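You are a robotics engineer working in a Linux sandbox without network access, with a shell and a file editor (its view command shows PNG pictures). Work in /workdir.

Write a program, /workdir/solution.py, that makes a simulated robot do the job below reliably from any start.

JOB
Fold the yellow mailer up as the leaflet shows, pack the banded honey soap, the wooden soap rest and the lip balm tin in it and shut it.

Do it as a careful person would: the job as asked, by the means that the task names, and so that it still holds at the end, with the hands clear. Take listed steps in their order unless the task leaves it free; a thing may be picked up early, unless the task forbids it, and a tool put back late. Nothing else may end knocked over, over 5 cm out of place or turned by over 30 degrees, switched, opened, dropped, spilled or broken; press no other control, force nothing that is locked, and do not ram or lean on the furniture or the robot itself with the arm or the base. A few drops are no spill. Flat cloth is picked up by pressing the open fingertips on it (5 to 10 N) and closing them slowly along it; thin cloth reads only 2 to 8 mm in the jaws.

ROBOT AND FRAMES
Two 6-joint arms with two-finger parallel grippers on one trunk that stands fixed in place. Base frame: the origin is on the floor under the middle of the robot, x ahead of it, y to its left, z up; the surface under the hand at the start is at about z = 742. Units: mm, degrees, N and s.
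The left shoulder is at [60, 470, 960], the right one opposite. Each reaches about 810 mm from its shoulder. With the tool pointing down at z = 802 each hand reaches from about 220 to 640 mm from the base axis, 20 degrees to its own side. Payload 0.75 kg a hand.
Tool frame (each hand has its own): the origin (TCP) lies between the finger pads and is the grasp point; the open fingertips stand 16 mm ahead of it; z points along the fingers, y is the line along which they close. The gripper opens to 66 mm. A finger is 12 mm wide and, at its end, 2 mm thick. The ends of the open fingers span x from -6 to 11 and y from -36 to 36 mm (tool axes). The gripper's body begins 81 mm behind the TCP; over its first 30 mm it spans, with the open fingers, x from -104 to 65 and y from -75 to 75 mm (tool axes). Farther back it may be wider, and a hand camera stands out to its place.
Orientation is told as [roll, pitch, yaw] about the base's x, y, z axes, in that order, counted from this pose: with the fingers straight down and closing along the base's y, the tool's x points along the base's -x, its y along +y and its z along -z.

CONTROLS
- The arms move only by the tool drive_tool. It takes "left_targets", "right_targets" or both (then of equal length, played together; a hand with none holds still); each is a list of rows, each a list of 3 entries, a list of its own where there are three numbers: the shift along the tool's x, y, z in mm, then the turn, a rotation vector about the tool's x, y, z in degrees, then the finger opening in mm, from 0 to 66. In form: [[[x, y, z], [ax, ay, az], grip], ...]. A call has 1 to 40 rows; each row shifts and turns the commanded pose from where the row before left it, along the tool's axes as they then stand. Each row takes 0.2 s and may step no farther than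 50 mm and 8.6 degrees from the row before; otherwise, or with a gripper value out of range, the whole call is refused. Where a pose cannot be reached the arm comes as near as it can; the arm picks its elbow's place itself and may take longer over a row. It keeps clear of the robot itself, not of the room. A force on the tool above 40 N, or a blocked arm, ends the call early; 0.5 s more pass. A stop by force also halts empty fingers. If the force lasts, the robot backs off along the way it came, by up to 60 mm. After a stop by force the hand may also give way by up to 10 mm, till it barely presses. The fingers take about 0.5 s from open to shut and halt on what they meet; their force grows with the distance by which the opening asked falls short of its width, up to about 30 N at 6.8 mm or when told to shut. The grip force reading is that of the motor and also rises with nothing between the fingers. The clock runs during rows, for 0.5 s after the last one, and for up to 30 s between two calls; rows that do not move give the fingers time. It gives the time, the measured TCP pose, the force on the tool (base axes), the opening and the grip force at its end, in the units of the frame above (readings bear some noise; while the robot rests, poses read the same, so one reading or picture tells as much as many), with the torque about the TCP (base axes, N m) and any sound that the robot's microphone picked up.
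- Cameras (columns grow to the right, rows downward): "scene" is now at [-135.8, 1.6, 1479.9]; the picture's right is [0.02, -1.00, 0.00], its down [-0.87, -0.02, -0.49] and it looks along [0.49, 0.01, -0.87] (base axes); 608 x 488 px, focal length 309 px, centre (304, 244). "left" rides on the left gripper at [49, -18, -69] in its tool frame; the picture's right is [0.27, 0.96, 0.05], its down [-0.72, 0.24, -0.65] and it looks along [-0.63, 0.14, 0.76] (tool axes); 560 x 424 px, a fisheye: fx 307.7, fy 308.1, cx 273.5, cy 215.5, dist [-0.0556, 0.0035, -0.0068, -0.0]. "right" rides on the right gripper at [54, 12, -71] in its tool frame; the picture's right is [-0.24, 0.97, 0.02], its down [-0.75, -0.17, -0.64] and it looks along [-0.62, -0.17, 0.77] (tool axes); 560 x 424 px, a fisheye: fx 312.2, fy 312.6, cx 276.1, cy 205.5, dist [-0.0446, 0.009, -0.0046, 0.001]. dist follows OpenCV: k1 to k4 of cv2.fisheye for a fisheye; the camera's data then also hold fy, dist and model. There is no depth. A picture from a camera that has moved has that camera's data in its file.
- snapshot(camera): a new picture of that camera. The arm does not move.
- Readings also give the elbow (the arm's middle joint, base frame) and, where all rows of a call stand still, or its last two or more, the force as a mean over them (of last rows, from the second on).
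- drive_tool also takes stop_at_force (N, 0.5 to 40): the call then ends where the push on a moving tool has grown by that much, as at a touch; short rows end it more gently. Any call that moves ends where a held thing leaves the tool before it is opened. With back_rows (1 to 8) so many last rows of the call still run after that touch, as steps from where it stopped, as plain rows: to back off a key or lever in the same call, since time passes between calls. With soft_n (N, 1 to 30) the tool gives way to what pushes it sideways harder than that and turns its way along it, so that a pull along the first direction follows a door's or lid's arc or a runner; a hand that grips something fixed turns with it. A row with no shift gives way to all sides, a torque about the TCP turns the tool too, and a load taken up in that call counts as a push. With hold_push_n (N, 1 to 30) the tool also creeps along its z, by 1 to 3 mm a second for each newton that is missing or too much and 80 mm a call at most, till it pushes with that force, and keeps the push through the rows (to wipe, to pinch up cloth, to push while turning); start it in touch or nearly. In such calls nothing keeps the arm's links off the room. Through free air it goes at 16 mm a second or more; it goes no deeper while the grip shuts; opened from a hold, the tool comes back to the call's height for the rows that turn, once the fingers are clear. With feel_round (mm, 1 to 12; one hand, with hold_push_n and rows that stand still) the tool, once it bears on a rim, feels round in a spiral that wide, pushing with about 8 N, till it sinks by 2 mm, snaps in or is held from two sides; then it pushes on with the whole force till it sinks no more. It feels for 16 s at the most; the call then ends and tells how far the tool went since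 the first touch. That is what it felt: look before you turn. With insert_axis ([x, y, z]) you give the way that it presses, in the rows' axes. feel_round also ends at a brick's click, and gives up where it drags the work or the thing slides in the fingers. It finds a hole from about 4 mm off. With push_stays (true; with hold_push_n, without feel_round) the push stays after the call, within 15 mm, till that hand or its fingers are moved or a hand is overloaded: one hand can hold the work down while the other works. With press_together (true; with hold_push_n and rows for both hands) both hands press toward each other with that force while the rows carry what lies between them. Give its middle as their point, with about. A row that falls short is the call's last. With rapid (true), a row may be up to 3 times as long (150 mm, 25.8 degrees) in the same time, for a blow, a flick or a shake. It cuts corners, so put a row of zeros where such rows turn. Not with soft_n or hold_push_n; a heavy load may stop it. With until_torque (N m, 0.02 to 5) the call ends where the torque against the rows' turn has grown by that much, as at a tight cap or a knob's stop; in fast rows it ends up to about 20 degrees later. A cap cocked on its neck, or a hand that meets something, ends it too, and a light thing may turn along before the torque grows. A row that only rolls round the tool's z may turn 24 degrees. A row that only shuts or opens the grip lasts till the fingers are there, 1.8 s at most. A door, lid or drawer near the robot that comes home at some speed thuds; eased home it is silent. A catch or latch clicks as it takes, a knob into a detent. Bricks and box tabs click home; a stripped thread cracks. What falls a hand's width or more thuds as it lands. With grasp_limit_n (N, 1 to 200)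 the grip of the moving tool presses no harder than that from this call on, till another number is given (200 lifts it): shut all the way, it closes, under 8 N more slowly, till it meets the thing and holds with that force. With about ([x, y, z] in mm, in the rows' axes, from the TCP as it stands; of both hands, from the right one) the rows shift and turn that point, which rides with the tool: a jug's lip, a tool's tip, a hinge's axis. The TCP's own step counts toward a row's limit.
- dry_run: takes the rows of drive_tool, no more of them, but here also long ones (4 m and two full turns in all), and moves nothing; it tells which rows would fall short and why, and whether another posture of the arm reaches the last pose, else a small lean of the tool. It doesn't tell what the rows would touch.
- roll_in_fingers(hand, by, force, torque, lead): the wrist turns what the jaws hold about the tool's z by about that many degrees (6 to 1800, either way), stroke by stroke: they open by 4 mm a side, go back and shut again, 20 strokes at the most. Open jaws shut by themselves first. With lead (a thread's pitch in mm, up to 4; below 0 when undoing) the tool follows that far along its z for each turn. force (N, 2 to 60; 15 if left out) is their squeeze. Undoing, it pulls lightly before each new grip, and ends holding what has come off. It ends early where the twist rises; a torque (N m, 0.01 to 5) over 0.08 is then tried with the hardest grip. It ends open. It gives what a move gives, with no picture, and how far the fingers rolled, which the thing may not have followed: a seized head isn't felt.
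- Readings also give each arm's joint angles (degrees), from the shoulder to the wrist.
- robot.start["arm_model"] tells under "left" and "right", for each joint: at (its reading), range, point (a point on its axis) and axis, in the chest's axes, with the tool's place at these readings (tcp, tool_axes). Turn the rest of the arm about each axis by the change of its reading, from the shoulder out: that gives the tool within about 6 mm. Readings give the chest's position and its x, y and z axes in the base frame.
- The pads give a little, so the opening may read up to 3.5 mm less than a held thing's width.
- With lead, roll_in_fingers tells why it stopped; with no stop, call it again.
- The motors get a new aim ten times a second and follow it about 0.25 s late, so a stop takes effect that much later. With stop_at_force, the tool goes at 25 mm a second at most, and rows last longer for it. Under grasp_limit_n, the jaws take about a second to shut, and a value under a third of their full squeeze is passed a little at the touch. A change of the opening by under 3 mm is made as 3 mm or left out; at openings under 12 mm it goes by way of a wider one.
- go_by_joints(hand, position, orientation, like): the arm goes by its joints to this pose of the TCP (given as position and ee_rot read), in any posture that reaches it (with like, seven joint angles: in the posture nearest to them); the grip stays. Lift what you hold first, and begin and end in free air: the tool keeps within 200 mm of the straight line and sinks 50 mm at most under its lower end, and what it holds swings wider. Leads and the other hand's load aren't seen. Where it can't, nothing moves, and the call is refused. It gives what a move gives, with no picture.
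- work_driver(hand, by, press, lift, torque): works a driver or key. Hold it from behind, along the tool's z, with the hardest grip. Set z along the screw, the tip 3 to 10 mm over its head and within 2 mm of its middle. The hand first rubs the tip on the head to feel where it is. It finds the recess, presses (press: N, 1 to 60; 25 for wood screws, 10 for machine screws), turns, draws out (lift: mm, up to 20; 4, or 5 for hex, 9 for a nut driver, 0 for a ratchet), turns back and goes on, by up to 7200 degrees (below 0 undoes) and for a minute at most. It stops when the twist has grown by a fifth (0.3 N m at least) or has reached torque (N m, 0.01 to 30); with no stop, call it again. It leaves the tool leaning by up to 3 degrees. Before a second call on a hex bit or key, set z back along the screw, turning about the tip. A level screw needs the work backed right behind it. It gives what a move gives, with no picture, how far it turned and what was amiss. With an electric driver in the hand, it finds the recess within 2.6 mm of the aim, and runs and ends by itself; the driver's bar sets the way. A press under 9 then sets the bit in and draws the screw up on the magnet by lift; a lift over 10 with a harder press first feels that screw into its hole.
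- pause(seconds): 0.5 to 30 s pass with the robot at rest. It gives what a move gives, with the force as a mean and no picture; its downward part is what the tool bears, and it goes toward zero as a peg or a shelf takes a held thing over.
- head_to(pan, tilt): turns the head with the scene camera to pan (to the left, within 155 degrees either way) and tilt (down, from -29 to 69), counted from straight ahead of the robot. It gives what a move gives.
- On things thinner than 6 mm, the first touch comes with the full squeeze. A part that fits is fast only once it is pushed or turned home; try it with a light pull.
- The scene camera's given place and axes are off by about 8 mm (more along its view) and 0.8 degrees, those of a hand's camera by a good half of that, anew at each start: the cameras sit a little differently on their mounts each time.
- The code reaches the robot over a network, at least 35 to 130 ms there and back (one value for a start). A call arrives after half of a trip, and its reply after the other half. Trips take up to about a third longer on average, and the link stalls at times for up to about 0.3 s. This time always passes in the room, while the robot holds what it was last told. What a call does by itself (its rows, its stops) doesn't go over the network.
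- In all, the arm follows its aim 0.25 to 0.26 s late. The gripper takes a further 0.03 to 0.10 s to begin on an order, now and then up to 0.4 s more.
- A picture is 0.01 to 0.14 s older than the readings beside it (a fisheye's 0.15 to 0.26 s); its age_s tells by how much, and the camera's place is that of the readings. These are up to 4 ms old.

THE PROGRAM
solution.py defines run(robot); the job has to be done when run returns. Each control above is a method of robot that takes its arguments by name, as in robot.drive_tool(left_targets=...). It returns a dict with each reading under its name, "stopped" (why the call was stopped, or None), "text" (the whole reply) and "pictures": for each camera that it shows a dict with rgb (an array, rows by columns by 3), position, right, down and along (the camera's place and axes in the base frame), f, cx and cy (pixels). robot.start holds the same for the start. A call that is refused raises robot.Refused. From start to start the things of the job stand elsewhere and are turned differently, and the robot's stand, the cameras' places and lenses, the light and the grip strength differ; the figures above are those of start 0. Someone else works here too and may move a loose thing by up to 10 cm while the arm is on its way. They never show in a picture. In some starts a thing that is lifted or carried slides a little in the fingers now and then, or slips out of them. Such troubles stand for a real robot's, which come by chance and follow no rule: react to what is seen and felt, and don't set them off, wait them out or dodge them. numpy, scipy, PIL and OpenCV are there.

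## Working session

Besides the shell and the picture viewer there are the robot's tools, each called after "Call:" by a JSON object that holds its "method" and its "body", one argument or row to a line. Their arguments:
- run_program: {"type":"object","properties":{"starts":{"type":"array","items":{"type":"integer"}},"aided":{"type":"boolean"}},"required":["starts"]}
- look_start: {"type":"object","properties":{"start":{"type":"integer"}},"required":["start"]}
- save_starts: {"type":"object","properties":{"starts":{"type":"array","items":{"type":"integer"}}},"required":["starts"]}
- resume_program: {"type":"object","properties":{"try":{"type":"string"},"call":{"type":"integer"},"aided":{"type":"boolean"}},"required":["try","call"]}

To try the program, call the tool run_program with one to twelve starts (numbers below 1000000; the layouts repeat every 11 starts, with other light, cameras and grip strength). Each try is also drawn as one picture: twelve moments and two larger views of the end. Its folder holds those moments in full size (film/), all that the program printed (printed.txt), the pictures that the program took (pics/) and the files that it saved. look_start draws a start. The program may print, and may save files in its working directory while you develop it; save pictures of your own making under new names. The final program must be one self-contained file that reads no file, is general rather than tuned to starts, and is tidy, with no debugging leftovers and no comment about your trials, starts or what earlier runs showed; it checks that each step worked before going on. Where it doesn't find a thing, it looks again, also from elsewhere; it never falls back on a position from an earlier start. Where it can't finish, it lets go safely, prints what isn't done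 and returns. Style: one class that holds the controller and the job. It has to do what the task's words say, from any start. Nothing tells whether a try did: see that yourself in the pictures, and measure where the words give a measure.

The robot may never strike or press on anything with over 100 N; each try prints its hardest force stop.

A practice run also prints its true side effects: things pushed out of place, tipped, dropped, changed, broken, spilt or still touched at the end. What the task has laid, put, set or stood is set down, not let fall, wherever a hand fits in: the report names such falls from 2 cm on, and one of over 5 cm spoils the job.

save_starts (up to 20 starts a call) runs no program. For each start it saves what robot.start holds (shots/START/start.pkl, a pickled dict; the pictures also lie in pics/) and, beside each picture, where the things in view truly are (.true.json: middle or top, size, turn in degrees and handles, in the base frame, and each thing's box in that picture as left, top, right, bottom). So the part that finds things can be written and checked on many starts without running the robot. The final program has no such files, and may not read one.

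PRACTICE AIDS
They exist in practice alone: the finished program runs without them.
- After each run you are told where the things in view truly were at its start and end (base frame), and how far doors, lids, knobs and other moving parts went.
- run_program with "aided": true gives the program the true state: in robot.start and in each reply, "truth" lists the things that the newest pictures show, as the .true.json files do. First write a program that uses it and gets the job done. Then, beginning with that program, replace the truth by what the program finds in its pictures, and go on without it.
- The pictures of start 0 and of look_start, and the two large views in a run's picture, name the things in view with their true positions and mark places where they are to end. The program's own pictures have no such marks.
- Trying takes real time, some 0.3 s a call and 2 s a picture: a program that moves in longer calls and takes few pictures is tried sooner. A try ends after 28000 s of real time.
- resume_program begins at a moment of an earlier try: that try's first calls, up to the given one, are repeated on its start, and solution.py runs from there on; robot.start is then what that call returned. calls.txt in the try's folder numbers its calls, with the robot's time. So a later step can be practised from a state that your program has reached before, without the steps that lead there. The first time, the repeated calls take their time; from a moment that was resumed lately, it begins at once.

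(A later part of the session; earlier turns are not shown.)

```bash
cd /workdir && cat src/d_see.py src/f_fold.py
```

```text
    # ------------------------------------------------------------------ cameras

    def look(self, camera):
        """A new picture, with the arms' angles and with how yellow each pixel is."""
        return self.prepare(camera, self.robot.snapshot(camera=camera)["pictures"][camera])

    def prepare(self, camera, picture):
        view = dict(picture, camera=camera, joints={h: self.read_joints(h) for h in HANDS},
                    opening={h: self.reading[h + "_grip_width"] for h in HANDS})
        left, _, right = np.linalg.svd(np.stack([view["right"], view["down"], view["along"]], 1))
        place, axes = np.array(view["position"], float), left @ right
        if camera != "scene":
            position, tool = self.read_pose(camera)
            place, axes = tool.T @ (place - position), tool.T @ axes
        rgb = view["rgb"].astype(np.float32)
        soft = cv2.GaussianBlur(rgb, (0, 0), 1.0)
        view["seat"] = place, axes
        view["yellow"] = rgb[..., 0] - rgb[..., 2]
        view["card"] = ((soft[..., 0] - soft[..., 2]) > 0.22 * (soft[..., 0] + soft[..., 2] + 20)) & (
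            soft[..., 1] - soft[..., 2] > 0.45 * (soft[..., 0] - soft[..., 2]))
        level = np.median(soft[view["card"]][:, 1]) if view["card"].any() else 140.0
        view["mat"] = (soft[..., 1] > soft[..., 0] + 3) & (soft[..., 1] > 0.38 * level) & ~view["card"]
        return view

    def camera_pose(self, view):
        camera = view["camera"]
        place = view["seat"][0] + self.mount[camera][:3]
        axes = from_rotvec(self.mount[camera][3:]) @ view["seat"][1]
        if camera == "scene":
            return place, axes
        position, tool = self.forward(camera, view["joints"][camera] + self.zero[camera])
        return position + tool @ place, tool @ axes

    def project(self, view, points, pose=None):
        place, axes = pose or self.camera_pose(view)
        p = (points - place) @ axes
        if "dist" in view:
            radius = np.hypot(p[..., 0], p[..., 1]) + 1e-9
            angle = np.minimum(np.arctan2(radius, p[..., 2]), 1.4)
            scale = angle * np.polyval(np.r_[view["dist"][::-1], 1], angle ** 2) / radius
        else:
            scale = 1 / np.maximum(p[..., 2], 1)
        return np.stack([view["cx"] + view["f"] * scale * p[..., 0],
                         view["cy"] + view.get("fy", view["f"]) * scale * p[..., 1]], -1)

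    def rays(self, view, pixels):
        pixels = np.asarray(pixels, float)
        x, y = (pixels[..., 0] - view["cx"]) / view["f"], (pixels[..., 1] - view["cy"]) / view.get("fy", view["f"])
        depth = np.ones_like(x)
        if "dist" in view:
            angle = radius = np.hypot(x, y) + 1e-9
            for _ in range(10):
                angle = radius / np.polyval(np.r_[view["dist"][::-1], 1], angle ** 2)
            depth = radius / np.tan(angle)
        return unit(np.stack([x, y, depth], -1)) @ self.camera_pose(view)[1].T

    def on_level(self, view, pixels, height):
        place, rays = self.camera_pose(view)[0], self.rays(view, pixels)
        return place + rays * ((height - place[2]) / np.minimum(rays[..., 2:], -1e-3))

    @staticmethod
    def sample(image, pixels, outside=0.0):
        return map_coordinates(np.asarray(image, np.float32), [pixels[..., 1], pixels[..., 0]], order=1, cval=outside)

    # ------------------------------------------------------------------ the flat blank

    def rim(self, size):
        """Points along the straight stretches of the flat blank's outline, and their outward normals."""
        c = self.cut(size)
        a, b, h = c["a"], c["b"], c["h"]
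        wall, ear, wing = a + h, b - 3 + c["ear"], c["lid_b"] + c["wing"]
        lid, inner = wall + c["lid"], b + h + c["top"] + c["inner"]
        tuck = lid + c["tuck"]
        stretches = [
            (-wall, 14, -wall, b - 8, 12), (1.7 - wall, b - 3, 3.3 - wall, ear - 29, 3),
            (4.3 - wall, ear - 26, 17 - wall, ear - 2, 3), (20 - wall, ear, -a - 9, ear, 5),
            (2.6 - a, b + h + 4, 5.2 - a, inner - 3, 8), (-0.3 * a, inner, 0.3 * a, inner, 6),
            (a - 5.2, inner - 3, a - 2.6, b + h + 4, 8), (a + 9, ear, wall - 20, ear, 5),
            (wall - 17, ear - 2, wall - 4.3, ear - 26, 3), (wall + 0.92 * a, wing, lid - 27, wing, 5),
            (lid - 23, wing - 2, lid - 6.4, b - 10, 7), (lid + 3, c["tuck_b"], tuck - 24, c["tuck_b"], 4),
            (tuck, c["tuck_b"] - 24, tuck, 0, 10)]
        points, normals = [], []
        for u0, v0, u1, v1, count in stretches:
            share = (np.arange(count)[:, None] + 0.5) / count
            points.append([u0, v0, CARD] + share * [u1 - u0, v1 - v0, 0])
            normals.append(np.tile(unit([v0 - v1, u1 - u0, 0]), (count, 1)))
        points, normals = np.vstack(points), np.vstack(normals)
        return np.vstack([points, points * [1, -1, 1]]), np.vstack([normals, normals * [1, -1, 1]])

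    def match_rim(self, view, reach, pose=None):
        """Seeks the step from card to mat across each point of the outline, up to reach pixels away."""
        points, normals = self.rim(self.size)
        pixels = self.project(view, self.in_room(points), pose)
        along = unit(self.project(view, self.in_room(points + np.cross(normals, UP)), pose) - pixels)
        out = np.stack([-along[:, 1], along[:, 0]], 1)
        out *= np.sign(((self.project(view, self.in_room(points + normals), pose) - pixels) * out).sum(1))[:, None]
        offsets = np.arange(-reach - 6, reach + 6.01, 0.5)
        line = pixels[:, None] + offsets[None, :, None] * out[:, None]
        yellow = self.sample(view["yellow"], line)
        drop = (yellow[:, 10:-14] - yellow[:, 14:-10]) * (
            (self.sample(view["mat"], line)[:, 24:] > 0.5) & (self.sample(view["card"], line)[:, 5:-19] > 0.5))
        best, index = drop.argmax(1), np.arange(len(points))
        found = (drop[index, best] > 15) & (best > 0) & (best < drop.shape[1] - 1)
        flank = yellow[index[:, None], best[:, None] + np.arange(6, 19)]
        shift = (((flank - flank[:, -1:]) / np.maximum(flank[:, :1] - flank[:, -1:], 1)).sum(1) - 6.5) / 2
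        return found, pixels + out * (offsets[best + 12] + np.clip(shift, -2, 2))[:, None], out

    def rim_errors(self, view, match, points, pose=None):
        found, pixels, out = match
        return ((self.project(view, points[found], pose) - pixels[found]) * out[found]).sum(1)

    def find_blank(self, view):
        """Finds the flat blank in the scene picture. Gives the share of its outline that was seen."""
        x, y = np.meshgrid(np.arange(-100, 1000, 4.0), np.arange(-700, 700, 4.0), indexing="ij")
        pixels = self.project(view, np.stack([x, y, np.full_like(x, self.origin[2])], -1))
        card = self.sample(view["card"], pixels) - self.sample(view["mat"], pixels)
        points, normals = self.rim(self.size)
        best = -np.inf
        for yaw in range(-180, 180, 4):
            pattern = np.zeros((161, 161), np.float32)
            for depth in (-30, -20, -10, 10, 20):
                cells = np.round((points + depth * normals) @ turn(2, yaw).T / 4).astype(int) + 80
                np.add.at(pattern, (cells[:, 0], cells[:, 1]), -np.sign(depth))
            _, score, _, (column, row) = cv2.minMaxLoc(cv2.matchTemplate(card, pattern, cv2.TM_CCORR))
            if score > best:
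                best, self.yaw = score, float(yaw)
                self.origin = np.array([x[row + 80, 0], y[0, column + 80], self.origin[2]])
        usual = self.size.copy()
        for reach in (10, 6, 4, 2):
            match = self.match_rim(view, reach)

            def errors(p):
                self.origin, self.yaw, self.size = np.r_[p[:2], self.origin[2]], p[2], p[3:]
                return np.r_[self.rim_errors(view, match, self.in_room(self.rim(self.size)[0])), (p[3:] - usual) / 20]
            errors(least_squares(errors, np.r_[self.origin[:2], self.yaw, self.size], loss="soft_l1", f_scale=reach / 6).x)
        return match[0].mean()

    def align_camera(self, view):
        """The pose of a hand's camera from the blank's outline alone, or None."""
        place, axes = self.camera_pose(view)
        points, normals = self.rim(self.size)
        inside = self.in_room(np.vstack([points - 4 * normals, points - 12 * normals]))
        outside = self.in_room(np.vstack([points + 4 * normals, points + 12 * normals]))
        card, mat = (np.pad(view[k], 100) for k in ("card", "mat"))
        shifts = np.stack(np.meshgrid(np.arange(-60, 61, 4), np.arange(-60, 61, 4)), -1).reshape(-1, 1, 2)
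        guesses = []
        for roll in range(-8, 9, 2):
            pose = place, axes @ turn(2, roll)
            hits = True
            for image, where in ((card, inside), (mat, outside)):
                cells = np.clip(np.round(self.project(view, where, pose)).astype(int) + shifts + 100, 0,
                                np.array(card.shape[::-1]) - 1)
                hits = hits & image[cells[..., 1], cells[..., 0]]
            score = hits.sum(1)
            dx, dy = np.degrees(shifts[score.argmax(), 0] / view["f"])
            guesses.append((score.max(), to_rotvec(turn(2, roll) @ from_rotvec([dy, -dx, 0]))))
        results, rim = [], self.in_room(points)

        def posed(p):
            return place + p[:3], axes @ from_rotvec(p[3:])
        for _, swing in sorted(guesses, key=lambda g: -g[0])[:3]:
            p = np.r_[np.zeros(3), swing]
            for reach in (20, 12, 6, 3):
                match = self.match_rim(view, reach, posed(p))
                p = least_squares(lambda p: np.r_[self.rim_errors(view, match, rim, posed(p)), p[:3] / 20, p[3:] / 8],
                                  p, loss="cauchy", f_scale=reach / 5, max_nfev=12).x
            results.append(((np.abs(self.rim_errors(view, match, rim, posed(p))) < 1).sum(), posed(p)))
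        agreed, pose = max(results, key=lambda r: r[0])
        return pose if agreed >= 35 else None

    def adjust(self, views, matches):
        """Fits the blank, the joints' zeros and the cameras' seats to all pictures of the outline."""
        cameras = HANDS + ("scene",)
        spread = np.r_[[1.0, 0.6, 0.6, 3, 3, 3] * 2, [5, 5, 5, 0.4, 0.4, 0.4] * 2, [8, 8, 10, 0.8, 0.8, 0.8]]

        def errors(p):
            self.origin, self.yaw, self.size = p[:3], p[3], p[4:7]
            self.zero = dict(zip(HANDS, p[7:19].reshape(2, 6)))
            self.mount = dict(zip(cameras, p[19:].reshape(3, 6)))
            rim = self.in_room(self.rim(self.size)[0])
            seen = np.concatenate([self.rim_errors(v, m, rim) for v, m in zip(views, matches)])
            felt = [self.lowest(hand, q) - self.origin[2] - CARD for hand, q in self.touches]
            return np.r_[np.sign(seen) * np.sqrt(2 * np.sqrt(1 + seen ** 2) - 2), 6 * np.array(felt), 1.5 * p[7:] / spread]
        start = np.concatenate([self.origin, [self.yaw], self.size] + [self.zero[h] for h in HANDS]
                               + [self.mount[c] for c in cameras])
        return np.median(np.abs(errors(least_squares(errors, start, x_scale="jac", max_nfev=30).x)))

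    def overview(self):
        """Finds the flat blank with the head's camera, the hands out of the way."""
        self.move_both({h: [dict(tip=np.r_[self.aimed(h)[0][:2], 1030.0]), self.parked(h)] for h in HANDS}, step=40, free=True)
        for pan, tilt in ((3, 55), (25, 55), (-20, 55), (3, 40)):
            self.robot.head_to(pan=pan, tilt=tilt)
            self.reading = self.robot.pause(seconds=0.5)
            scene = self.look("scene")
            if self.find_blank(scene) > 0.5:
                return scene
        raise Unfinished("the flat mailer was not found")

    def survey(self):
        """Measures the blank and, from pictures of it, how far each arm and camera is from its readings."""
        views = [self.overview()]
        matches = [self.match_rim(views[0], 2)]
        stands = [((-20, 110, 200), (-10, -10, -90)), ((30, 190, 90), (0, 35, -90)), ((90, 70, 110), (5, 5, -170)),
                  ((-60, 90, 110), (25, 0, -40)), ((-50, 80, 130), (-15, 25, 0)), ((0, 20, 140), (0, 15, 75))]
        for hand in HANDS:
            for offset, attitude in stands:
                tip, axes = self.origin + np.array(offset) * [1, SIDE[hand], 1], self.attitude(hand, *attitude)
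                tip[0] = max(tip[0], 290)
                while self.stretch(hand, tip, axes) > 580:
                    tip[1] += 5 * SIDE[hand]
                self.move(hand, dict(tip=tip, axes=axes, wait=2), step=40, free=True)
                view = self.look(hand)
                pose = self.align_camera(view)
                if pose:
                    views.append(view)
                    matches.append(self.match_rim(view, 2, pose))
            self.move(hand, self.parked(hand), step=40, free=True)
        self.adjust(views, matches)
        misfit = self.adjust(views, [self.match_rim(v, 4) for v in views])
        return views, misfit


    # ------------------------------------------------------------------ holding and shifting the mailer

    def feel_card(self, *hands):
        """Lowers shut fingers till they rest on the flat card, and notes where they touch."""
        for _ in range(12):
            free = [h for h in hands if self.miss(h)[2] < 4]
            if not free:
                self.touches += [(h, self.read_joints(h)) for h in hands]
                return
            self.move_both({h: [dict(tip=self.aimed(h)[0] - 5 * UP)] for h in free})
        raise Unfinished("the table was not felt")

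    def place_blank(self, place, attitude=(0, 0, 0), out=0.5):
        """Drags the blank by its flat side walls till it lies at this place, square to the robot."""
        c = self.cut(self.size)
        u, v = 15.0, c["b"] + out * c["h"]
        self.move_both({h: [dict(tip=self.in_room((u, v * SIDE[h], z)), axes=self.attitude(h, *attitude), grip=0, step=step)
                            for z, step in ((100, 40), (12 if self.touches else 28, 15))] for h in HANDS}, free=True)
        if self.touches:
            spots = {h: np.array([u, v * SIDE[h], CARD]) for h in HANDS}
        else:
            self.feel_card(*HANDS)
            spots = {h: self.in_mailer(self.tip(h)[0]) for h in HANDS}
        paths = {h: [dict(tip=self.in_room(spots[h]), push=-7 * UP, step=4, wait=2)] for h in HANDS}
        start, start_yaw = self.origin, self.yaw
        count = int(max(np.linalg.norm(place - start[:2]) + 2.3 * abs(start_yaw), 30) / 6)
        for share in np.arange(1, count + 1) / count:
            self.origin, self.yaw = start + share * np.r_[place - start[:2], 0], start_yaw * (1 - share)
            for hand, path in paths.items():
                tip = self.in_room(spots[hand])
                path.append(dict(tip=tip, axes=self.attitude(hand, *attitude), push=3.5 * unit(tip - path[-1]["tip"]) - 7 * UP))
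        self.move_both(paths)
        self.let_go(*HANDS)

    def hold(self, hand, u, v, attitude, force=15.0, grip=0):
        """Presses the card on the table with the fingertips."""
        self.move(hand, self.at(hand, (u, v, 100), attitude, grip=grip, step=40), self.at(hand, (u, v, 16), attitude, step=15), free=True)
        self.move(hand, self.at(hand, (u, v, CARD + 1), attitude, step=4), dict(push=-force * UP, wait=1))

    def let_go(self, *hands, rise=80.0):
        """Takes the push away and lifts the hands."""
        self.move_both({h: [dict(tip=self.tip(h)[0], wait=1), dict(tip=self.tip(h)[0] + 8 * UP, step=4),
                            dict(tip=self.tip(h)[0] + rise * UP, step=20)] for h in hands})

    def lift_edge(self, hand, edge, out, force, radius, angle):
        """Lifts an edge of the flat blank with the pad of one finger pressed against it, so far that it stays off the table."""
        edge, out = np.array([*edge, 0.0]), np.array([*out, 0.0])

        def at(away, up, **more):
            return self.at(hand, edge + away * out + up * UP, (6, 0, -90) if out[0] else (0, 6, -180), -33, **more)
        self.move(hand, at(8, 80, grip=66, step=40), at(8, 12, step=15), free=True)
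        self.move(hand, at(8, -1, step=4), at(-2, -1, push=-2 * out, step=3), dict(push=-0.7 * force * out), dict(push=-force * out))
        self.move(hand, at(-2, 3, push=-force * out, step=2),
                  *[at(radius * (cos(t) - 1) - 2, radius * sin(t), push=200 / radius * cos(t) * UP - force * cos(t) * out)
                    for t in np.linspace(0, angle, 5)[1:]], step=6)
        self.move(hand, at(12, radius * sin(angle) + 5, step=8))

    # ------------------------------------------------------------------ front and back wall

    def on_wall(self, sense, angle, radius, v):
        """A point on the outer face of the front (sense -1) or back wall (1), folded by this angle."""
        return np.array([sense * (self.size[1] / 2 + radius * cos(angle) + CARD / 2 * sin(angle)), v,
                         radius * sin(angle) + CARD / 2 * (1 - cos(angle))])

    def raise_front(self):
        c = self.cut(self.size)
        a, b, h = c["a"], c["b"], c["h"]
        self.hold("right", a - 32, b - 22, (-3, 38, 25), 20)
        self.locate()
        self.move("right", dict(push=(-3, 0, -20)))
        self.lift_edge("left", (-a - h, 54 - b), (-1, 0), 8, h, 34)
        self.locate()
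        lean = (11, 0, -90)
        self.move("left", self.at("left", (-a - h - 9, 54 - b, 12), lean, -33, step=8), self.at("left", (-a - h - 9, 54 - b, -1), lean, -33),
                  self.at("left", (-a - h + 2, 54 - b, -1), lean, -33, push=(3, 0, 0)), dict(push=(7, 0, 0)), step=4)

        def against(t, force):
            grip, radius, ahead, inward = (np.interp(t, (30, 80), ends) for ends in ((66, 24), (h - 3, h - 10), (12, 20), (0, 15)))
            v = np.interp(t, (60, 120), (54 - b, 68 - b))
            return self.at("left", self.on_wall(-1, t, radius, v) - max(6 * cos(t), 0) * UP, (ahead, inward, -90), -grip / 2, grip=grip,
                           push=force * np.array([sin(max(t, 70)), 0, cos(max(t, 70))]))
        self.move("left", *[against(t, 7 - t / 25) for t in (15, 30, 40, 50)], step=5)
        self.move("left", *[against(t, 4) for t in range(60, 111, 10)], step=5)
        self.move("left", against(125, 4), against(140, 5), against(160, 13), dict(wait=2), step=5)
        self.move("left", *[against(t, 0) for t in (125, 100, 90)], self.at("left", self.on_wall(-1, 65, h, 68 - b), (20, 15, -90), -12), step=8)
        self.let_go(*HANDS)

    def crease_back(self):
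        """Breaks the back wall's crease by tilting the base up while that wall is held flat."""
        c = self.cut(self.size)
        a, b, h, v = c["a"], c["b"], c["h"], -25
        radius = 2 * a + h
        self.hold("right", a + 0.65 * h, b - 25, (-15, 30, 0), 18)
        self.locate()
        self.lift_edge("left", (-a - h, v), (-1, 0), 5, radius, 25)

        def against(t, force, off=0.0, down=14.0):
            return self.at("left", (a - radius * cos(t) + 3 - off, v + 0.8 * max(t - 30, 0), radius * sin(t) - down), (min(10 + t / 5, 15), t / 6, -90), -33,
                           push=(force, 0, 0))
        self.move("left", against(7, 0, 16), against(4.5, 0, 16), step=12)
        self.move("left", *[against(t, 4) for t in (4.5, 4.5, 10, 20, 30, 45, 60, 75, 90)], step=8)
        self.move("left", against(80, 0, 0, 8), against(65, 0, 0, 0), against(55, 0, 30, -5), against(55, 0, 60, -10), step=10)
        self.let_go("right")
        self.aside("left")

    def raise_back(self):
        c = self.cut(self.size)
        a, b, h = c["a"], c["b"], c["h"]
        lean, radius = (22, 18, -90), 2 * a - 15
        self.move("right", *[self.at("right", (a - radius * cos(t), -15, radius * sin(t) + CARD), lean, grip=0, step=step)
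                             for t, step in ((70, 30), (55, 12), (40, 8), (25, 8), (8, 8))], free=True)
        self.move("right", self.at("right", (15 - a, -15, CARD + 1), lean, step=4), dict(push=-18 * UP, wait=1))
        self.locate()
        start = self.folds["back wall"] - 10

        def against(t, force, out=0.0):
            radius, inward = np.interp(t, (60, 90, 115), (h + 55, h + 30, h - 12)), np.interp(t, (60, 120), (62, 20))
            back, v = np.interp(t, (80, 120), (25, 38)), np.interp(t, (35, 80, 120), (b + 8, b - 30, b - 45))
            return self.at("left", self.on_wall(1, t, radius, v + out), (0, inward, -90, back), grip=0,
                           push=force * np.array([-sin(t), 0, cos(t)]))
        entry = against(start, 0, 55)
        self.move("left", dict(entry, tip=entry["tip"] + 70 * UP), entry, free=True)
        self.move("left", against(start, 0), step=10)
        self.move("left", *[against(t, 1.5) for t in (50, 65, 80, 90)], step=8)
        self.move("left", *[against(t, 4) for t in (100, 110, 120)], step=6)
        self.move("left", *[against(t, 7) for t in (130, 140)], step=5)
        self.move("left", against(160, 15), dict(wait=2), step=5)
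        self.move("left", *[against(t, 0) for t in (135, 115)], self.at("left", (a + 25, b - 10, 45), (0, 55, -90, 30)),
                  self.at("left", (a + 45, b + 70, 60), (0, 55, -90, 25)), step=8)
        self.let_go("right")
```

```bash
cd /workdir && cat build.py devbase.py off.py e1.py e2.py t.py p
```

```text
import sys,glob,pickle,base64,zlib
s=''.join(open(f).read() for f in sorted(glob.glob('src/*.py')))
if len(sys.argv)>1:
    st=None
    if len(sys.argv)>2:
        st=pickle.load(open(f'runs/{sys.argv[2]}/state.pkl','rb'))[sys.argv[3]];print('resume',sys.argv[2],'call',st['ncalls'])
    s+='\n\nimport pickle,base64,zlib\nSTATE=pickle.loads(zlib.decompress(base64.b64decode(%r)))\n'%base64.b64encode(zlib.compress(pickle.dumps(st)))
    s+=open('hull.py').read()+open('devbase.py').read()+open(sys.argv[1]).read()
open('solution.py','w').write(s)
compile(s,'solution.py','exec')
import time,copy
np.set_printoptions(precision=1,suppress=True,linewidth=200)
LOG=[];PICS=[];QUIET=['let_go']
class Spy:
    def __init__(s,robot): s.r=robot;s.start=robot.start;s.Refused=robot.Refused;s.n=STATE['ncalls'] if STATE else 0;s.T={};s.fresh=set();s.eat(robot.start)
    def eat(s,r):
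        for t in r.get('truth') or []: n=t['name'].replace('yellow mailer ','');s.T[n]=t;s.fresh.add(n)
    def __getattr__(s,k):
        def f(**kw):
            r=getattr(s.r,k)(**kw);s.n+=1;s.eat(r)
            ex=[l for l in r['text'].split('\n') if not l.startswith(('left_','right_','time','chest','head','left joints','right joints','taken','stops so far'))]
            if ex and k!='dry_run': print('  !!',s.n,k,ex)
            return r
        return f
class Dev(MailerJob):
    def __init__(s,robot):
        spy=Spy(robot)
        if STATE:
            MailerJob.__init__(s,spy);s.__dict__.update({k:v for k,v in STATE.items() if k!='ncalls'});s.robot=spy
        else: MailerJob.__init__(s,spy)
        s.states={};s.views=[]
    def mark(s,name):
        s.states[name]=dict(copy.deepcopy({k:v for k,v in s.__dict__.items() if k not in('robot','states','views')}),ncalls=s.robot.n)
        s.states[name]['reading']={k:v for k,v in s.reading.items() if k not in('pictures','truth')}
        pickle.dump(s.states,open('state.pkl','wb'));print('== mark',name,'call',s.robot.n,'t',s.reading['time'])
    def look(s,c):
        v=MailerJob.look(s,c)
        s.views.append(dict({k:x for k,x in v.items() if not(isinstance(x,np.ndarray) and x.ndim>=2 and x.size>999 and k!='rgb')},n=s.robot.n,truth=copy.deepcopy(s.robot.T),state={k:copy.deepcopy(x) for k,x in s.__dict__.items() if k in('origin','yaw','size','zero','mount','folds')}))
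        return v
    def true_pose(s):
        m=s.robot.T['yellow mailer'];return np.array(m['centre']),m['yaw']+90
    def true_frame(s):
        c,y=s.true_pose()
        if not hasattr(s,'toff'): s.toff=(s.origin-c,s.yaw-y)
        return c+s.toff[0],y+s.toff[1]
    def true_folds(s): return {n:t['now'] for n,t in s.robot.T.items() if n in CREASES}
    def sync(s):
        o,s.yaw=s.true_frame();s.origin=np.r_[o[:2],s.origin[2]];s.folds.update(s.true_folds())
    def near(s,h):
        keep=s.origin,s.yaw;s.origin,s.yaw=s.true_frame()
        r=near(s,h,*s.tip(h),s.reading[h+'_grip_width'],s.true_folds(),3);s.origin,s.yaw=keep;return r
    def je(s,h):
        q=s.read_joints(h);Jp=s.jacobian(h,q);R=s.forward(h,q)[1]
        ax=np.array([to_rotvec(s.forward(h,q+d)[1]@R.T) for d in np.eye(6)])
        tau=Jp.T@np.array(s.reading[h+'_wrist_force'])/1000+ax@(np.array(s.reading[h+'_moment'])-np.cross(R@TIP/1000,s.reading[h+'_wrist_force']))
        print('      je',np.array2string(s.command[h]-q-s.sag[h],precision=2),'tau',np.array2string(-tau,precision=2))
    def note(s,tag): s.tr(tag,getattr(s,'last',HANDS))
    verbose=1
    def move_both(s,st,step=30.,free=False):
        import sys
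        f=sys._getframe(1)
        while f.f_code.co_name in('move',): f=f.f_back
        try: MailerJob.move_both(s,st,step,free)
        except Hindered: s.tr('HINDERED '+f.f_code.co_name);print('   apart',apart(s,*[(*s.tip(h),s.grip[h]) for h in HANDS]));raise
        if Dev.verbose and hasattr(s,'toff') and (not free or Dev.verbose>1 or max(np.linalg.norm(s.miss(h)) for h in st)>7) and f.f_code.co_name not in QUIET: s.tr(f.f_code.co_name[-9:],list(st))
    def locate(s,*a,**k):
        s.sync()
        if PICS:
            for c in PICS: s.look(c)
    def send(s,plans):
        r=MailerJob.send(s,plans);s.last=list(plans)
        for h in plans:
            LOG.append((h,s.command[h],s.aim[h],s.read_joints(h),s.reading[h+'_wrist_force'],s.reading[h+'_moment'],s.drag[h],s.push[h]))
            if np.abs(s.read_joints(h)-s.command[h])[3:].max()>8: print('  WRIST',s.robot.n,h,s.read_joints(h)[3:],s.command[h][3:])
        return r
    def dump(s): pickle.dump(s.views,open('views.pkl','wb'));pickle.dump(LOG,open('log.pkl','wb'))
    def tr(s,tag='',hands=HANDS):
        T=s.robot.T;ab=lambda n:''.join(w[0] for w in n.split()) if n!='lid' else n
        out=f'{s.robot.n} {tag}:'
        for h in hands:
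            out+=f" {h[0].upper()}{s.in_mailer(s.tip(h)[0]).round().astype(int)} m{(s.miss(h)@turn(2,s.yaw)).round().astype(int)} F{(np.array(s.reading[h+'_wrist_force'])@turn(2,s.yaw)).round().astype(int)} g{s.reading[h+'_grip_width']:.0f} <{s.near(h)}>"
        m=T.get('yellow mailer')
        if m:
            o,y=s.true_frame();out+=' '
            if np.abs(s.in_mailer(o)).max()>1.6 or abs(y-s.yaw)>.9 or m['tilt']: out+=f"box{s.in_mailer(o).round().astype(int)} y{y-s.yaw:.0f} t{m['tilt']} "
        last=Dev.__dict__.get('lastf',{})
        ch={n:t['now'] for n,t in sorted(T.items()) if 'now' in t and abs(t['now']-last.get(n,0))>1.5};Dev.lastf={**last,**ch}
        print(out+' '.join(f"{ab(n)}={x:.0f}" for n,x in ch.items()))
        s.robot.fresh=set()
def run(robot):
    J=Dev(robot)
    try: experiment(J)
    except Exception as e:
        import traceback;print('EXC',repr(e),[(f.name,f.line[:50]) for f in traceback.extract_tb(e.__traceback__)[1:]][-4:])
    finally: J.dump();print('.'+' '*2600)
"""offline helpers: J = job object with a saved state"""
import pickle,glob,numpy as np,cv2
np.set_printoptions(precision=1,suppress=True,linewidth=200)
exec(''.join(open(f).read() for f in sorted(glob.glob('/workdir/src/*.py'))))
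exec(open('/workdir/hull.py').read())
def load(run,mark):
    J=MailerJob.__new__(MailerJob);J.folds=dict.fromkeys(CREASES,0.);J.__dict__.update(pickle.load(open(f'/workdir/runs/{run}/state.pkl','rb'))[mark]);return J
def save(im,n='m'): cv2.imwrite(f'/workdir/view/{n}.png',np.ascontiguousarray(im[...,::-1]))
def chk(J,h,st,grip=0,folds=None,tag='',lim=8):
    q=J.joints_for(h,st['tip'],st['axes']);w=st['tip']-st['axes'][:,2]*216
    print(tag,h[0],'str %.0f'%J.stretch(h,st['tip'],st['axes']),'wx %.0f'%w[0],'q',q[3:].round().astype(int),near(J,h,st['tip'],st['axes'],st.get('grip',grip),folds,lim))
import sys
class Dry(MailerJob):
    """plays steps with perfect tracking and reports environment / joint / hand-hand trouble"""
    def __init__(s,X=380,Y=0,size=(212,114,61),z=735,yaw=0,folds={},show=False):
        st=pickle.load(open('/workdir/shots/0/start.pkl','rb'));MailerJob.__init__(s,type('R',(),dict(start=st)))
        s.origin=np.array([X,Y,z],float);s.size=np.array(size,float);s.yaw=yaw;s.touches=[0];s.folds.update(folds);s.show=show
        for h in HANDS: s.aim[h]=s.command[h]=s.joints_for(h,np.array([320,300*SIDE[h]+.8*Y,z+150.]),s.attitude(h,0,0,-60))
        s.aims={h:[] for h in HANDS};print('##',X,Y,size)
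    def read_joints(s,h): return s.aim[h] if hasattr(s,'aims') else MailerJob.read_joints(s,h)
    def motor_aim(s,h): s.aims[h].append(s.aim[h]);return MailerJob.motor_aim(s,h)
    def locate(s,*a,**k): pass
    def settle(s,*a,**k): pass
    def move_both(s,st,step=30.,free=False):
        f=sys._getframe(1)
        while f.f_code.co_name=='move': f=f.f_back
        s.aims={h:[s.aim[h]] for h in HANDS};P={h:s.plan(h,p,step) for h,p in st.items()};w={}
        def low(k,v,lim):
            if v<lim: w[k]=min(w.get(k,1e9),round(v))
        n=max(map(len,P.values()))
        for k in range(n):
            S={}
            for h in HANDS:
                A=s.aims[h];q=A[min(k+1,len(A)-1)];g=P[h][min(k,len(P[h])-1)][1] if h in P else s.grip[h]
                p,R=s.forward(h,q);S[h]=(p+R@TIP,R,g)
                if h not in P: continue
                m=np.minimum(q-JOINT_LOW,JOINT_HIGH-q);low(f'{h[0]} q{m.argmin()+1}lim',m.min(),3);low(h[0]+' jump',-np.abs(q-A[min(k,len(A)-1)]).max(),-22)
                b=S[h][0]-110*R[:,2]
                if b[2]<900: low(h[0]+' keepout',b[0],245)
                for nm,C in cloud(s,h,*S[h]).items():
                    if nm[0]!='f': low(f'{h[0]} {nm}/table',C[:,2].min()-s.origin[2],24)
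                    low(f'{h[0]} {nm}/plat',np.hypot(np.maximum(C[:,0]-170,0),np.maximum(np.abs(C[:,2]-815)-20,0)).min(),12)
            if k%2==0 or k==n-1: d=apart(s,S['left'],S['right']);low(f'hands {d[1]}/{d[2]}',d[0],14)
        for h in P: s.grip[h]=P[h][-1][1]
        if w or s.show: print(f.f_code.co_name,f.f_lineno-f.f_code.co_firstlineno,n,w,*[(s.in_mailer(s.aimed(h)[0]).round(),s.aim[h].round(),near(s,h,*s.aimed(h),s.grip[h])) for h in P if s.show])
CASES=[(380,0,(212,114,61)),(380,100,(186,113,54)),(390,100,(210,99,58))]

def experiment(J):
    J.overview()
    T=J.robot.T;c=J.cut(J.size);half=c['b']+2*c['h']+8
    Y=max(0,T['lip balm tin']['centre'][1]+25+half+35)
    print(J.origin,J.yaw,J.size,Y)
    J.place_blank(np.array([380.,Y]))
    print('true',J.true_pose())
    J.mark('placed')
    print('misfit',J.survey()[1],J.origin,J.yaw,J.size,T['yellow mailer'],J.zero,[J.lowest(h,q)-J.origin[2]-3 for h,q in J.touches])
    J.true_frame();J.mark('survey')

def experiment(J):
    J.raise_back();J.aside(*HANDS);J.look('scene');J.locate();J.tr('aside');J.mark('back')
    J.raise_front();J.aside(*HANDS);J.look('scene');J.locate();J.tr('end');J.mark('front')
from off import *
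for c in CASES:
    D=Dry(*c,show=c==CASES[0]);D.show=False;D.crease_back();D.folds['back wall']=37;D.raise_back();D.show=False;D.aside(*HANDS);D.raise_front()
#!/bin/bash
n=$(ls -d /workdir/runs/* | tail -1 | sed 's/_.*//')
for d in ${n}_*; do echo "## $d"; sed 's/  */ /g; s/\[ /[/g' $d/printed.txt | cut -c1-${1:-260}; done
```

```bash
cd /workdir && cat hull.py mont.py dev.py | head -170; ls runs; ls runs/031_start0 runs/031_start0/*/ | head -50; cat runs/031_start0/printed.txt | cut -c1-400 | head -20
```

```text
from scipy.spatial import cKDTree
def _box(x,y,z,d=6):
    g=np.stack(np.meshgrid(*[np.linspace(a,b,int(abs(b-a)/d)+2) for a,b in (x,y,z)]),-1).reshape(-1,3)
    return g[np.any([np.isclose(g[:,i],e) for i,r in enumerate((x,y,z)) for e in r],0)]
_BODY=dict(rail=_box((-30,22),(-76,76),(-122,-90)),motor=_box((-42,20),(-20,20),(-230,-120)),d405=np.vstack([_box((-120,-65),(-22,22),(-155,-110)),_box((-65,-40),(-12,12),(-150,-130))]),cam=_box((42,63),(-22,22),(-110,-90)))
def hull(grip):
    f=[]
    for z in np.arange(0,91,3.):
        x0=np.interp(z,[0,68,76],[-4,-32,-24]);x1=np.interp(z,[0,66,76],[6,24,16]);y0=np.interp(z,[0,70],[0,6]);y1=np.interp(z,[0,50,70],[1.5,22,25])
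        for x in np.linspace(x0,x1,int((x1-x0)/5)+2):
            for y in (y0,(y0+y1)/2,y1): f.append((x,y+grip/2,-z))
    f=np.array(f)
    return dict(_BODY,fp=f,fm=f*[1,-1,1])
def poly_dist(P,C,n):
    A=C;B=np.roll(C,-1,0);E=B-A;D=P[:,None]-A
    s=(np.cross(E,D)@n);ins=(s>=0).all(1)|(s<=0).all(1)
    t=np.clip((D*E).sum(-1)/(E*E).sum(-1),0,1)
    return np.where(ins,np.abs(D[:,0]@n),np.linalg.norm(D-t[...,None]*E,axis=-1).min(1))-1.5
def cloud(J,h,tip,axes,grip):
    c={k:tip+p@axes.T for k,p in hull(grip).items()}
    q=J.joints_for(h,tip,axes)+J.zero[h];el=SHOULDER*[1,SIDE[h],1]+turn(2,q[0])@turn(1,q[1])@UPPER_ARM
    c['arm']=el+_box((-25,25),(-32,32),(0,320),12)@(turn(2,q[0])@turn(1,q[1]+q[2])).T
    return c
def near(J,h,tip,axes,grip,folds=None,lim=4):
    out=[]
    for k,P in cloud(J,h,tip,axes,grip).items():
        Q=J.in_mailer(P)
        if Q[:,2].min()<lim+3 and k[0]!='f': out.append(f'{k}/table {Q[:,2].min():.0f}')
        d=np.hypot(np.maximum(P[:,0]-170,0),np.maximum(np.abs(P[:,2]-815)-20,0)).min()
        if d<lim+6: out.append(f'{k}/PLAT {d:.0f}')
        for n,(C,nn) in J.panels(folds).items():
            d=poly_dist(Q,C,nn);i=d.argmin()
            if d[i]<lim: out.append(f"{k}{(tip-P[i])@axes[:,2]:.0f}/{''.join(w[0] for w in n.split()) if ' ' in n else n} {d[i]:.0f}")
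    return ','.join(out)
def apart(J,L,R):
    a,b=cloud(J,'left',*L),cloud(J,'right',*R);T={k:cKDTree(p) for k,p in b.items()}
    return min((round(T[m].query(p)[0].min()),k,m) for k,p in a.items() for m in b)
import sys
from PIL import Image, ImageDraw
def mont(files,out,cols=3,scale=1.0,rot=False,crop=None):
    ims=[]
    for f in files:
        im=Image.open(f).convert('RGB')
        if crop: im=im.crop(crop)
        if rot and 'scene' not in f: im=im.rotate(180)
        im=im.resize((int(im.width*scale),int(im.height*scale)),Image.LANCZOS)
        ImageDraw.Draw(im).text((3,3),'/'.join(f.split('/')[-3:]).replace('pics/',''),fill=(255,0,0))
        ims.append(im)
    w=max(i.width for i in ims);h=max(i.height for i in ims)
    W=Image.new('RGB',(w*min(cols,len(ims)),h*((len(ims)+cols-1)//cols)))
    for k,im in enumerate(ims): W.paste(im,((k%cols)*w,(k//cols)*h))
    W.save(out)
if __name__=='__main__':
    import argparse
    a=argparse.ArgumentParser();a.add_argument('files',nargs='+');a.add_argument('-o',default='view/m.png');a.add_argument('-c',type=int,default=3);a.add_argument('-s',type=float,default=1);a.add_argument('-r',action='store_true');a.add_argument('--crop',type=int,nargs=4)
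    a=a.parse_args();mont(a.files,a.o,a.c,a.s,a.r,a.crop)
import numpy as np, cv2, pickle
from scipy.spatial.transform import Rotation as Rot
from PIL import Image
R0=np.diag([-1.,1,-1])
def rpy(e): return Rot.from_euler('xyz',e,degrees=True).as_matrix()@R0
def campose(p):
    R=np.stack([p['right'],p['down'],p['along']],1);U,_,V=np.linalg.svd(R);return np.array(p['position'],float),U@V
def projc(p,Q):
    if 'dist' in p:
        r=np.hypot(Q[...,0],Q[...,1])+1e-12;t=np.arctan2(r,Q[...,2]);k=p['dist']
        d=t*(1+k[0]*t**2+k[1]*t**4+k[2]*t**6+k[3]*t**8)/r
    else: d=1/Q[...,2]
    return np.stack([p['cx']+p['f']*d*Q[...,0],p['cy']+p.get('fy',p['f'])*d*Q[...,1]],-1)
def proj(p,P,pose=None):
    c,R=pose or campose(p); return projc(p,(P-c)@R)
def rayc(p,uv):
    uv=np.array(uv,float);x=(uv[...,0]-p['cx'])/p['f'];y=(uv[...,1]-p['cy'])/p.get('fy',p['f'])
    if 'dist' in p:
        d=np.hypot(x,y)+1e-12;t=d.copy();k=p['dist']
        for _ in range(20): t=d/(1+k[0]*t**2+k[1]*t**4+k[2]*t**6+k[3]*t**8)
        return np.stack([x/d*np.sin(t),y/d*np.sin(t),np.cos(t)],-1)
    v=np.stack([x,y,np.ones_like(x)],-1);return v/np.linalg.norm(v,axis=-1,keepdims=True)
def boxframe(truth):
    t=[t for t in truth if t['name']=='yellow mailer'][0]
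    return np.array(t['centre']),Rot.from_euler('z',t['yaw']+90,degrees=True).as_matrix()
def rect(p,o,Rb,pose=None,res=0.5,u=(-140,320),v=(-260,260),z=1.5):
    U,V=np.meshgrid(np.arange(u[1],u[0],-res),np.arange(v[1],v[0],-res),indexing='ij')
    P=np.stack([U,V,0*U+z],-1)@Rb.T+o
    m=proj(p,P,pose).astype(np.float32)
    return cv2.remap(p['rgb'],m[...,0],m[...,1],cv2.INTER_CUBIC)
from scipy.optimize import least_squares
from scipy.ndimage import map_coordinates
def half(L,W,H):
    a,b=W/2,L/2;e=a+H
    P=[(-e,12),(-e,b-3),(-e+2,b-3),(-e+2,b+19),(-e+14,b+47),(-a-3,b+47),None,(-a+1.5,b+49),(-a+1.5,b+H),None,(-a+4,b+H+2),(-a+4,b+2*H+4),(a-4,b+2*H+4),(a-4,b+H+2),None,(a-1.5,b+H),(a-1.5,b+49),None,(a+3,b+47),(e-14,b+47),(e-2,b+19),None,
       (e+20,b+18),(e+50,b+38),(e+W-28,b+38),(e+W-9,b-12),None,(e+W,b-15),(e+W+H-26,b-15),None,(e+W+H-9,b-35),(e+W+H-9,0)]
    return P
def samples(P,step=5):
    S=[];N=[]
    for p,q in zip(P[:-1],P[1:]):
        if p is None or q is None: continue
        p=np.array(p,float);q=np.array(q,float);l=np.linalg.norm(q-p)
        if l<4: continue
        n=max(1,int(l/step));t=(q-p)/l
        for k in range(n):
            s=p+(q-p)*(k+.5)/n
            for sg in(1,-1): S.append([s[0],s[1]*sg,1.5]);N.append([-t[1],t[0]*sg,0])
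    return np.array(S),np.array(N)
def yel(p):
    im=p['rgb'].astype(np.float32);return im[...,0]-im[...,2]
def match(p,P,N,pose,rng):
    Y=yel(p);G=p['rgb'][...,1].astype(np.float32)-p['rgb'][...,0]
    uv=proj(p,P,pose);T=np.cross(N,[0,0,1]);t=proj(p,P+T,pose)-uv;t/=np.linalg.norm(t,axis=1,keepdims=True)
    n=np.stack([-t[:,1],t[:,0]],1);n*=np.sign(((proj(p,P+N,pose)-uv)*n).sum(1))[:,None]
    s=np.arange(-rng-6,rng+6.01,.5);X=uv[:,None]+s[None,:,None]*n[:,None]
    y=map_coordinates(Y,[X[...,1],X[...,0]],order=1,cval=np.nan);g=map_coordinates(G,[X[...,1],X[...,0]],order=1,cval=np.nan)
    d=np.nan_to_num(y[:,10:-14]-y[:,14:-10]);d=d*((g[:,24:]>4)&(y[:,6:-18]>40))
    k=d.argmax(1);i=np.arange(len(k));ok=(d[i,k]>20)&(k>0)&(k<d.shape[1]-1)
    seg=np.stack([y[i,k+12+j] for j in range(-6,7)],1);hi=seg[:,0];lo=seg[:,-1]
    off=(((seg-lo[:,None])/(hi-lo+1e-6)[:,None]).sum(1)-6.5)*.5
    ok&=np.isfinite(off)
    return ok,uv+n*(s[k+12]+np.nan_to_num(off))[:,None],n
def fitcam(p,P,N,pose=None,rngs=(30,20,10,5,3,3)):
    c0,Rc=campose(p);x=np.zeros(6)
    f=lambda x:(c0+x[:3],Rot.from_rotvec(x[3:],degrees=True).as_matrix()@Rc)
    for rng in rngs:
        ok,m,n=match(p,P,N,f(x),rng)
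        r=least_squares(lambda x:np.r_[((proj(p,P[ok],f(x))-m[ok])*n[ok]).sum(1),x[:3]/20,x[3:]/6],x,loss='cauchy',f_scale=max(.5,rng/6));x=r.x
    return f(x),x,ok.sum(),np.median(abs(r.fun[:-6])) if ok.any() else 9
def half(L,W,H,x=np.zeros(8)):
    a,b=W/2,L/2;e=a+H;ear=b-3+.44*W+x[0];wing=b-12.4+.84*H+x[1];lid=e+W-4;tuck=lid+.9*H+x[2];inn=b+2*H+4+x[3];tw=b-17.5+x[4]
    return [(-e-x[5],14),(-e-x[5],b-8),None,(-e+1.7,b-3),(-e+3.3,ear-29),None,(-e+4.3,ear-26),(-e+17,ear-2),None,(-e+20,ear),(-a-9,ear),None,(-a-1.4,ear+3),(-a-1.4,b+H-2),None,(-a+2.6,b+H+2),(-a+5.2,inn-2),None,(-.3*a,inn),(.3*a,inn),None,(a-5.2,inn-2),(a-2.6,b+H+2),None,(a+1.4,b+H-2),(a+1.4,ear+3),None,(a+9,ear),(e-20,ear),None,(e-17,ear-2),(e-4.3,ear-26),None,
       (e+.46*W,wing),(lid-27,wing),None,(lid-23.5+x[6],wing-2),(lid-7+x[7],b-10),None,(lid+3,tw),(tuck-24,tw),None,(tuck,tw-24),(tuck,0)]
def samples(P,ref=None,step=5):
    S=[];N=[];ref=ref or P
    for p,q,p0,q0 in zip(P[:-1],P[1:],ref[:-1],ref[1:]):
        if p is None or q is None: continue
        p=np.array(p,float);q=np.array(q,float);l=np.linalg.norm(q-p)
        n=max(1,int(np.linalg.norm(np.subtract(p0,q0))/step));t=(q-p)/l
        for k in range(n):
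            s=p+(q-p)*(k+.5)/n
            for sg in(1,-1): S.append([s[0],s[1]*sg,1.5]);N.append([-t[1],t[0]*sg,0])
    return np.array(S),np.array(N)
def fk(m,q,chest=(0,0,960),full=False):
    R=np.eye(3);t=np.zeros(3);ax=[];pt=[]
    for i in (0,1,3,4,5,6):
        a=np.array(m['axis'][i]);p=np.array(m['point'][i]);ax.append(R@a);pt.append(R@p+t+chest)
        Ri=Rot.from_rotvec(a/np.linalg.norm(a)*np.radians(q[i]-m['at'][i])).as_matrix()
        t=t+R@(p-Ri@p);R=R@Ri
    P=R@m['tcp']+t+chest;Q=R@np.array(m['tool_axes']).T
    return (P,Q,np.array(ax),np.array(pt)) if full else (P,Q)
JI=[0,1,3,4,5,6]
def jac(m,q):
    p,R,ax,pt=fk(m,q,full=True);return np.vstack([np.cross(ax,p-pt).T,ax.T])
def ik(m,p,R,q):
    q=np.array(q,float)
    for _ in range(30):
        P,Q=fk(m,q);e=np.r_[p-P,Rot.from_matrix(R@Q.T).as_rotvec()]
        q[JI]+=np.degrees(np.linalg.solve(jac(m,q),e))
        if abs(e).max()<1e-4: break
    return q
002_start0
003_start0
003_start1
003_start3
004_start0
004_start3
005_start3
006_start3
007_start3
008_start3
009_start3
010_start3
011_start3
012_start3
013_start3
014_start0
014_start1
015_start0
016_start0
017_start0
018_start0
019_start0
020_start0
021_start0
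022_start0
022_start5
022_start9
023_start0
024_start0
025_start0
026_start0
027_start0
028_start0
029_start0
030_start0
031_start0
runs/031_start0:
calls.txt
film
film.png
log.pkl
pics
printed.txt
solution.py
views.pkl

runs/031_start0/film/:
00_94s.png
01_100s.png
02_107s.png
03_107s.png
04_113s.png
05_121s.png
06_129s.png
07_138s.png
08_138s.png
09_138s.png
10_147s.png
11_153s.png

runs/031_start0/pics/:
077_scene.json
077_scene.png
58 aise_back: R[-40  12   4] m[ 2 -3  0] F[-2 -5 28] g0 <fp0/base -1,fm0/base -0> box[1 4 0] y-2 t0 bw=37
  !! 59 drive_tool ['stopped in row 26 (left hand): the force on the tool passed its limit at 40 N (the readings are from after the stop); the commanded pose is now the measured one']
59 HINDERED raise_back: L[160 164  60] m[0 0 0] F[ 1 -1 -1] g0 <> R[-42   7   4] m[ 1 -2  0] F[-3 -3  8] g0 <fp-0/base -1,fm-0/base -0> 
   apart (235, 'fm', 'rail')
EXC Hindered('a hand was stopped on its way') [('move_both', 'try: MailerJob.move_both(s,st,step,free)'), ('move_both', 'self.send({hand: self.plan(hand, path, step) for h'), ('send', 'r=MailerJob.send(s,plans);s.last=list(plans)'), ('send', 'raise Hindered("a hand was stopped on its way")')]
.                                                                                                                                                                                                                                                                                                                                                                                                               
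```

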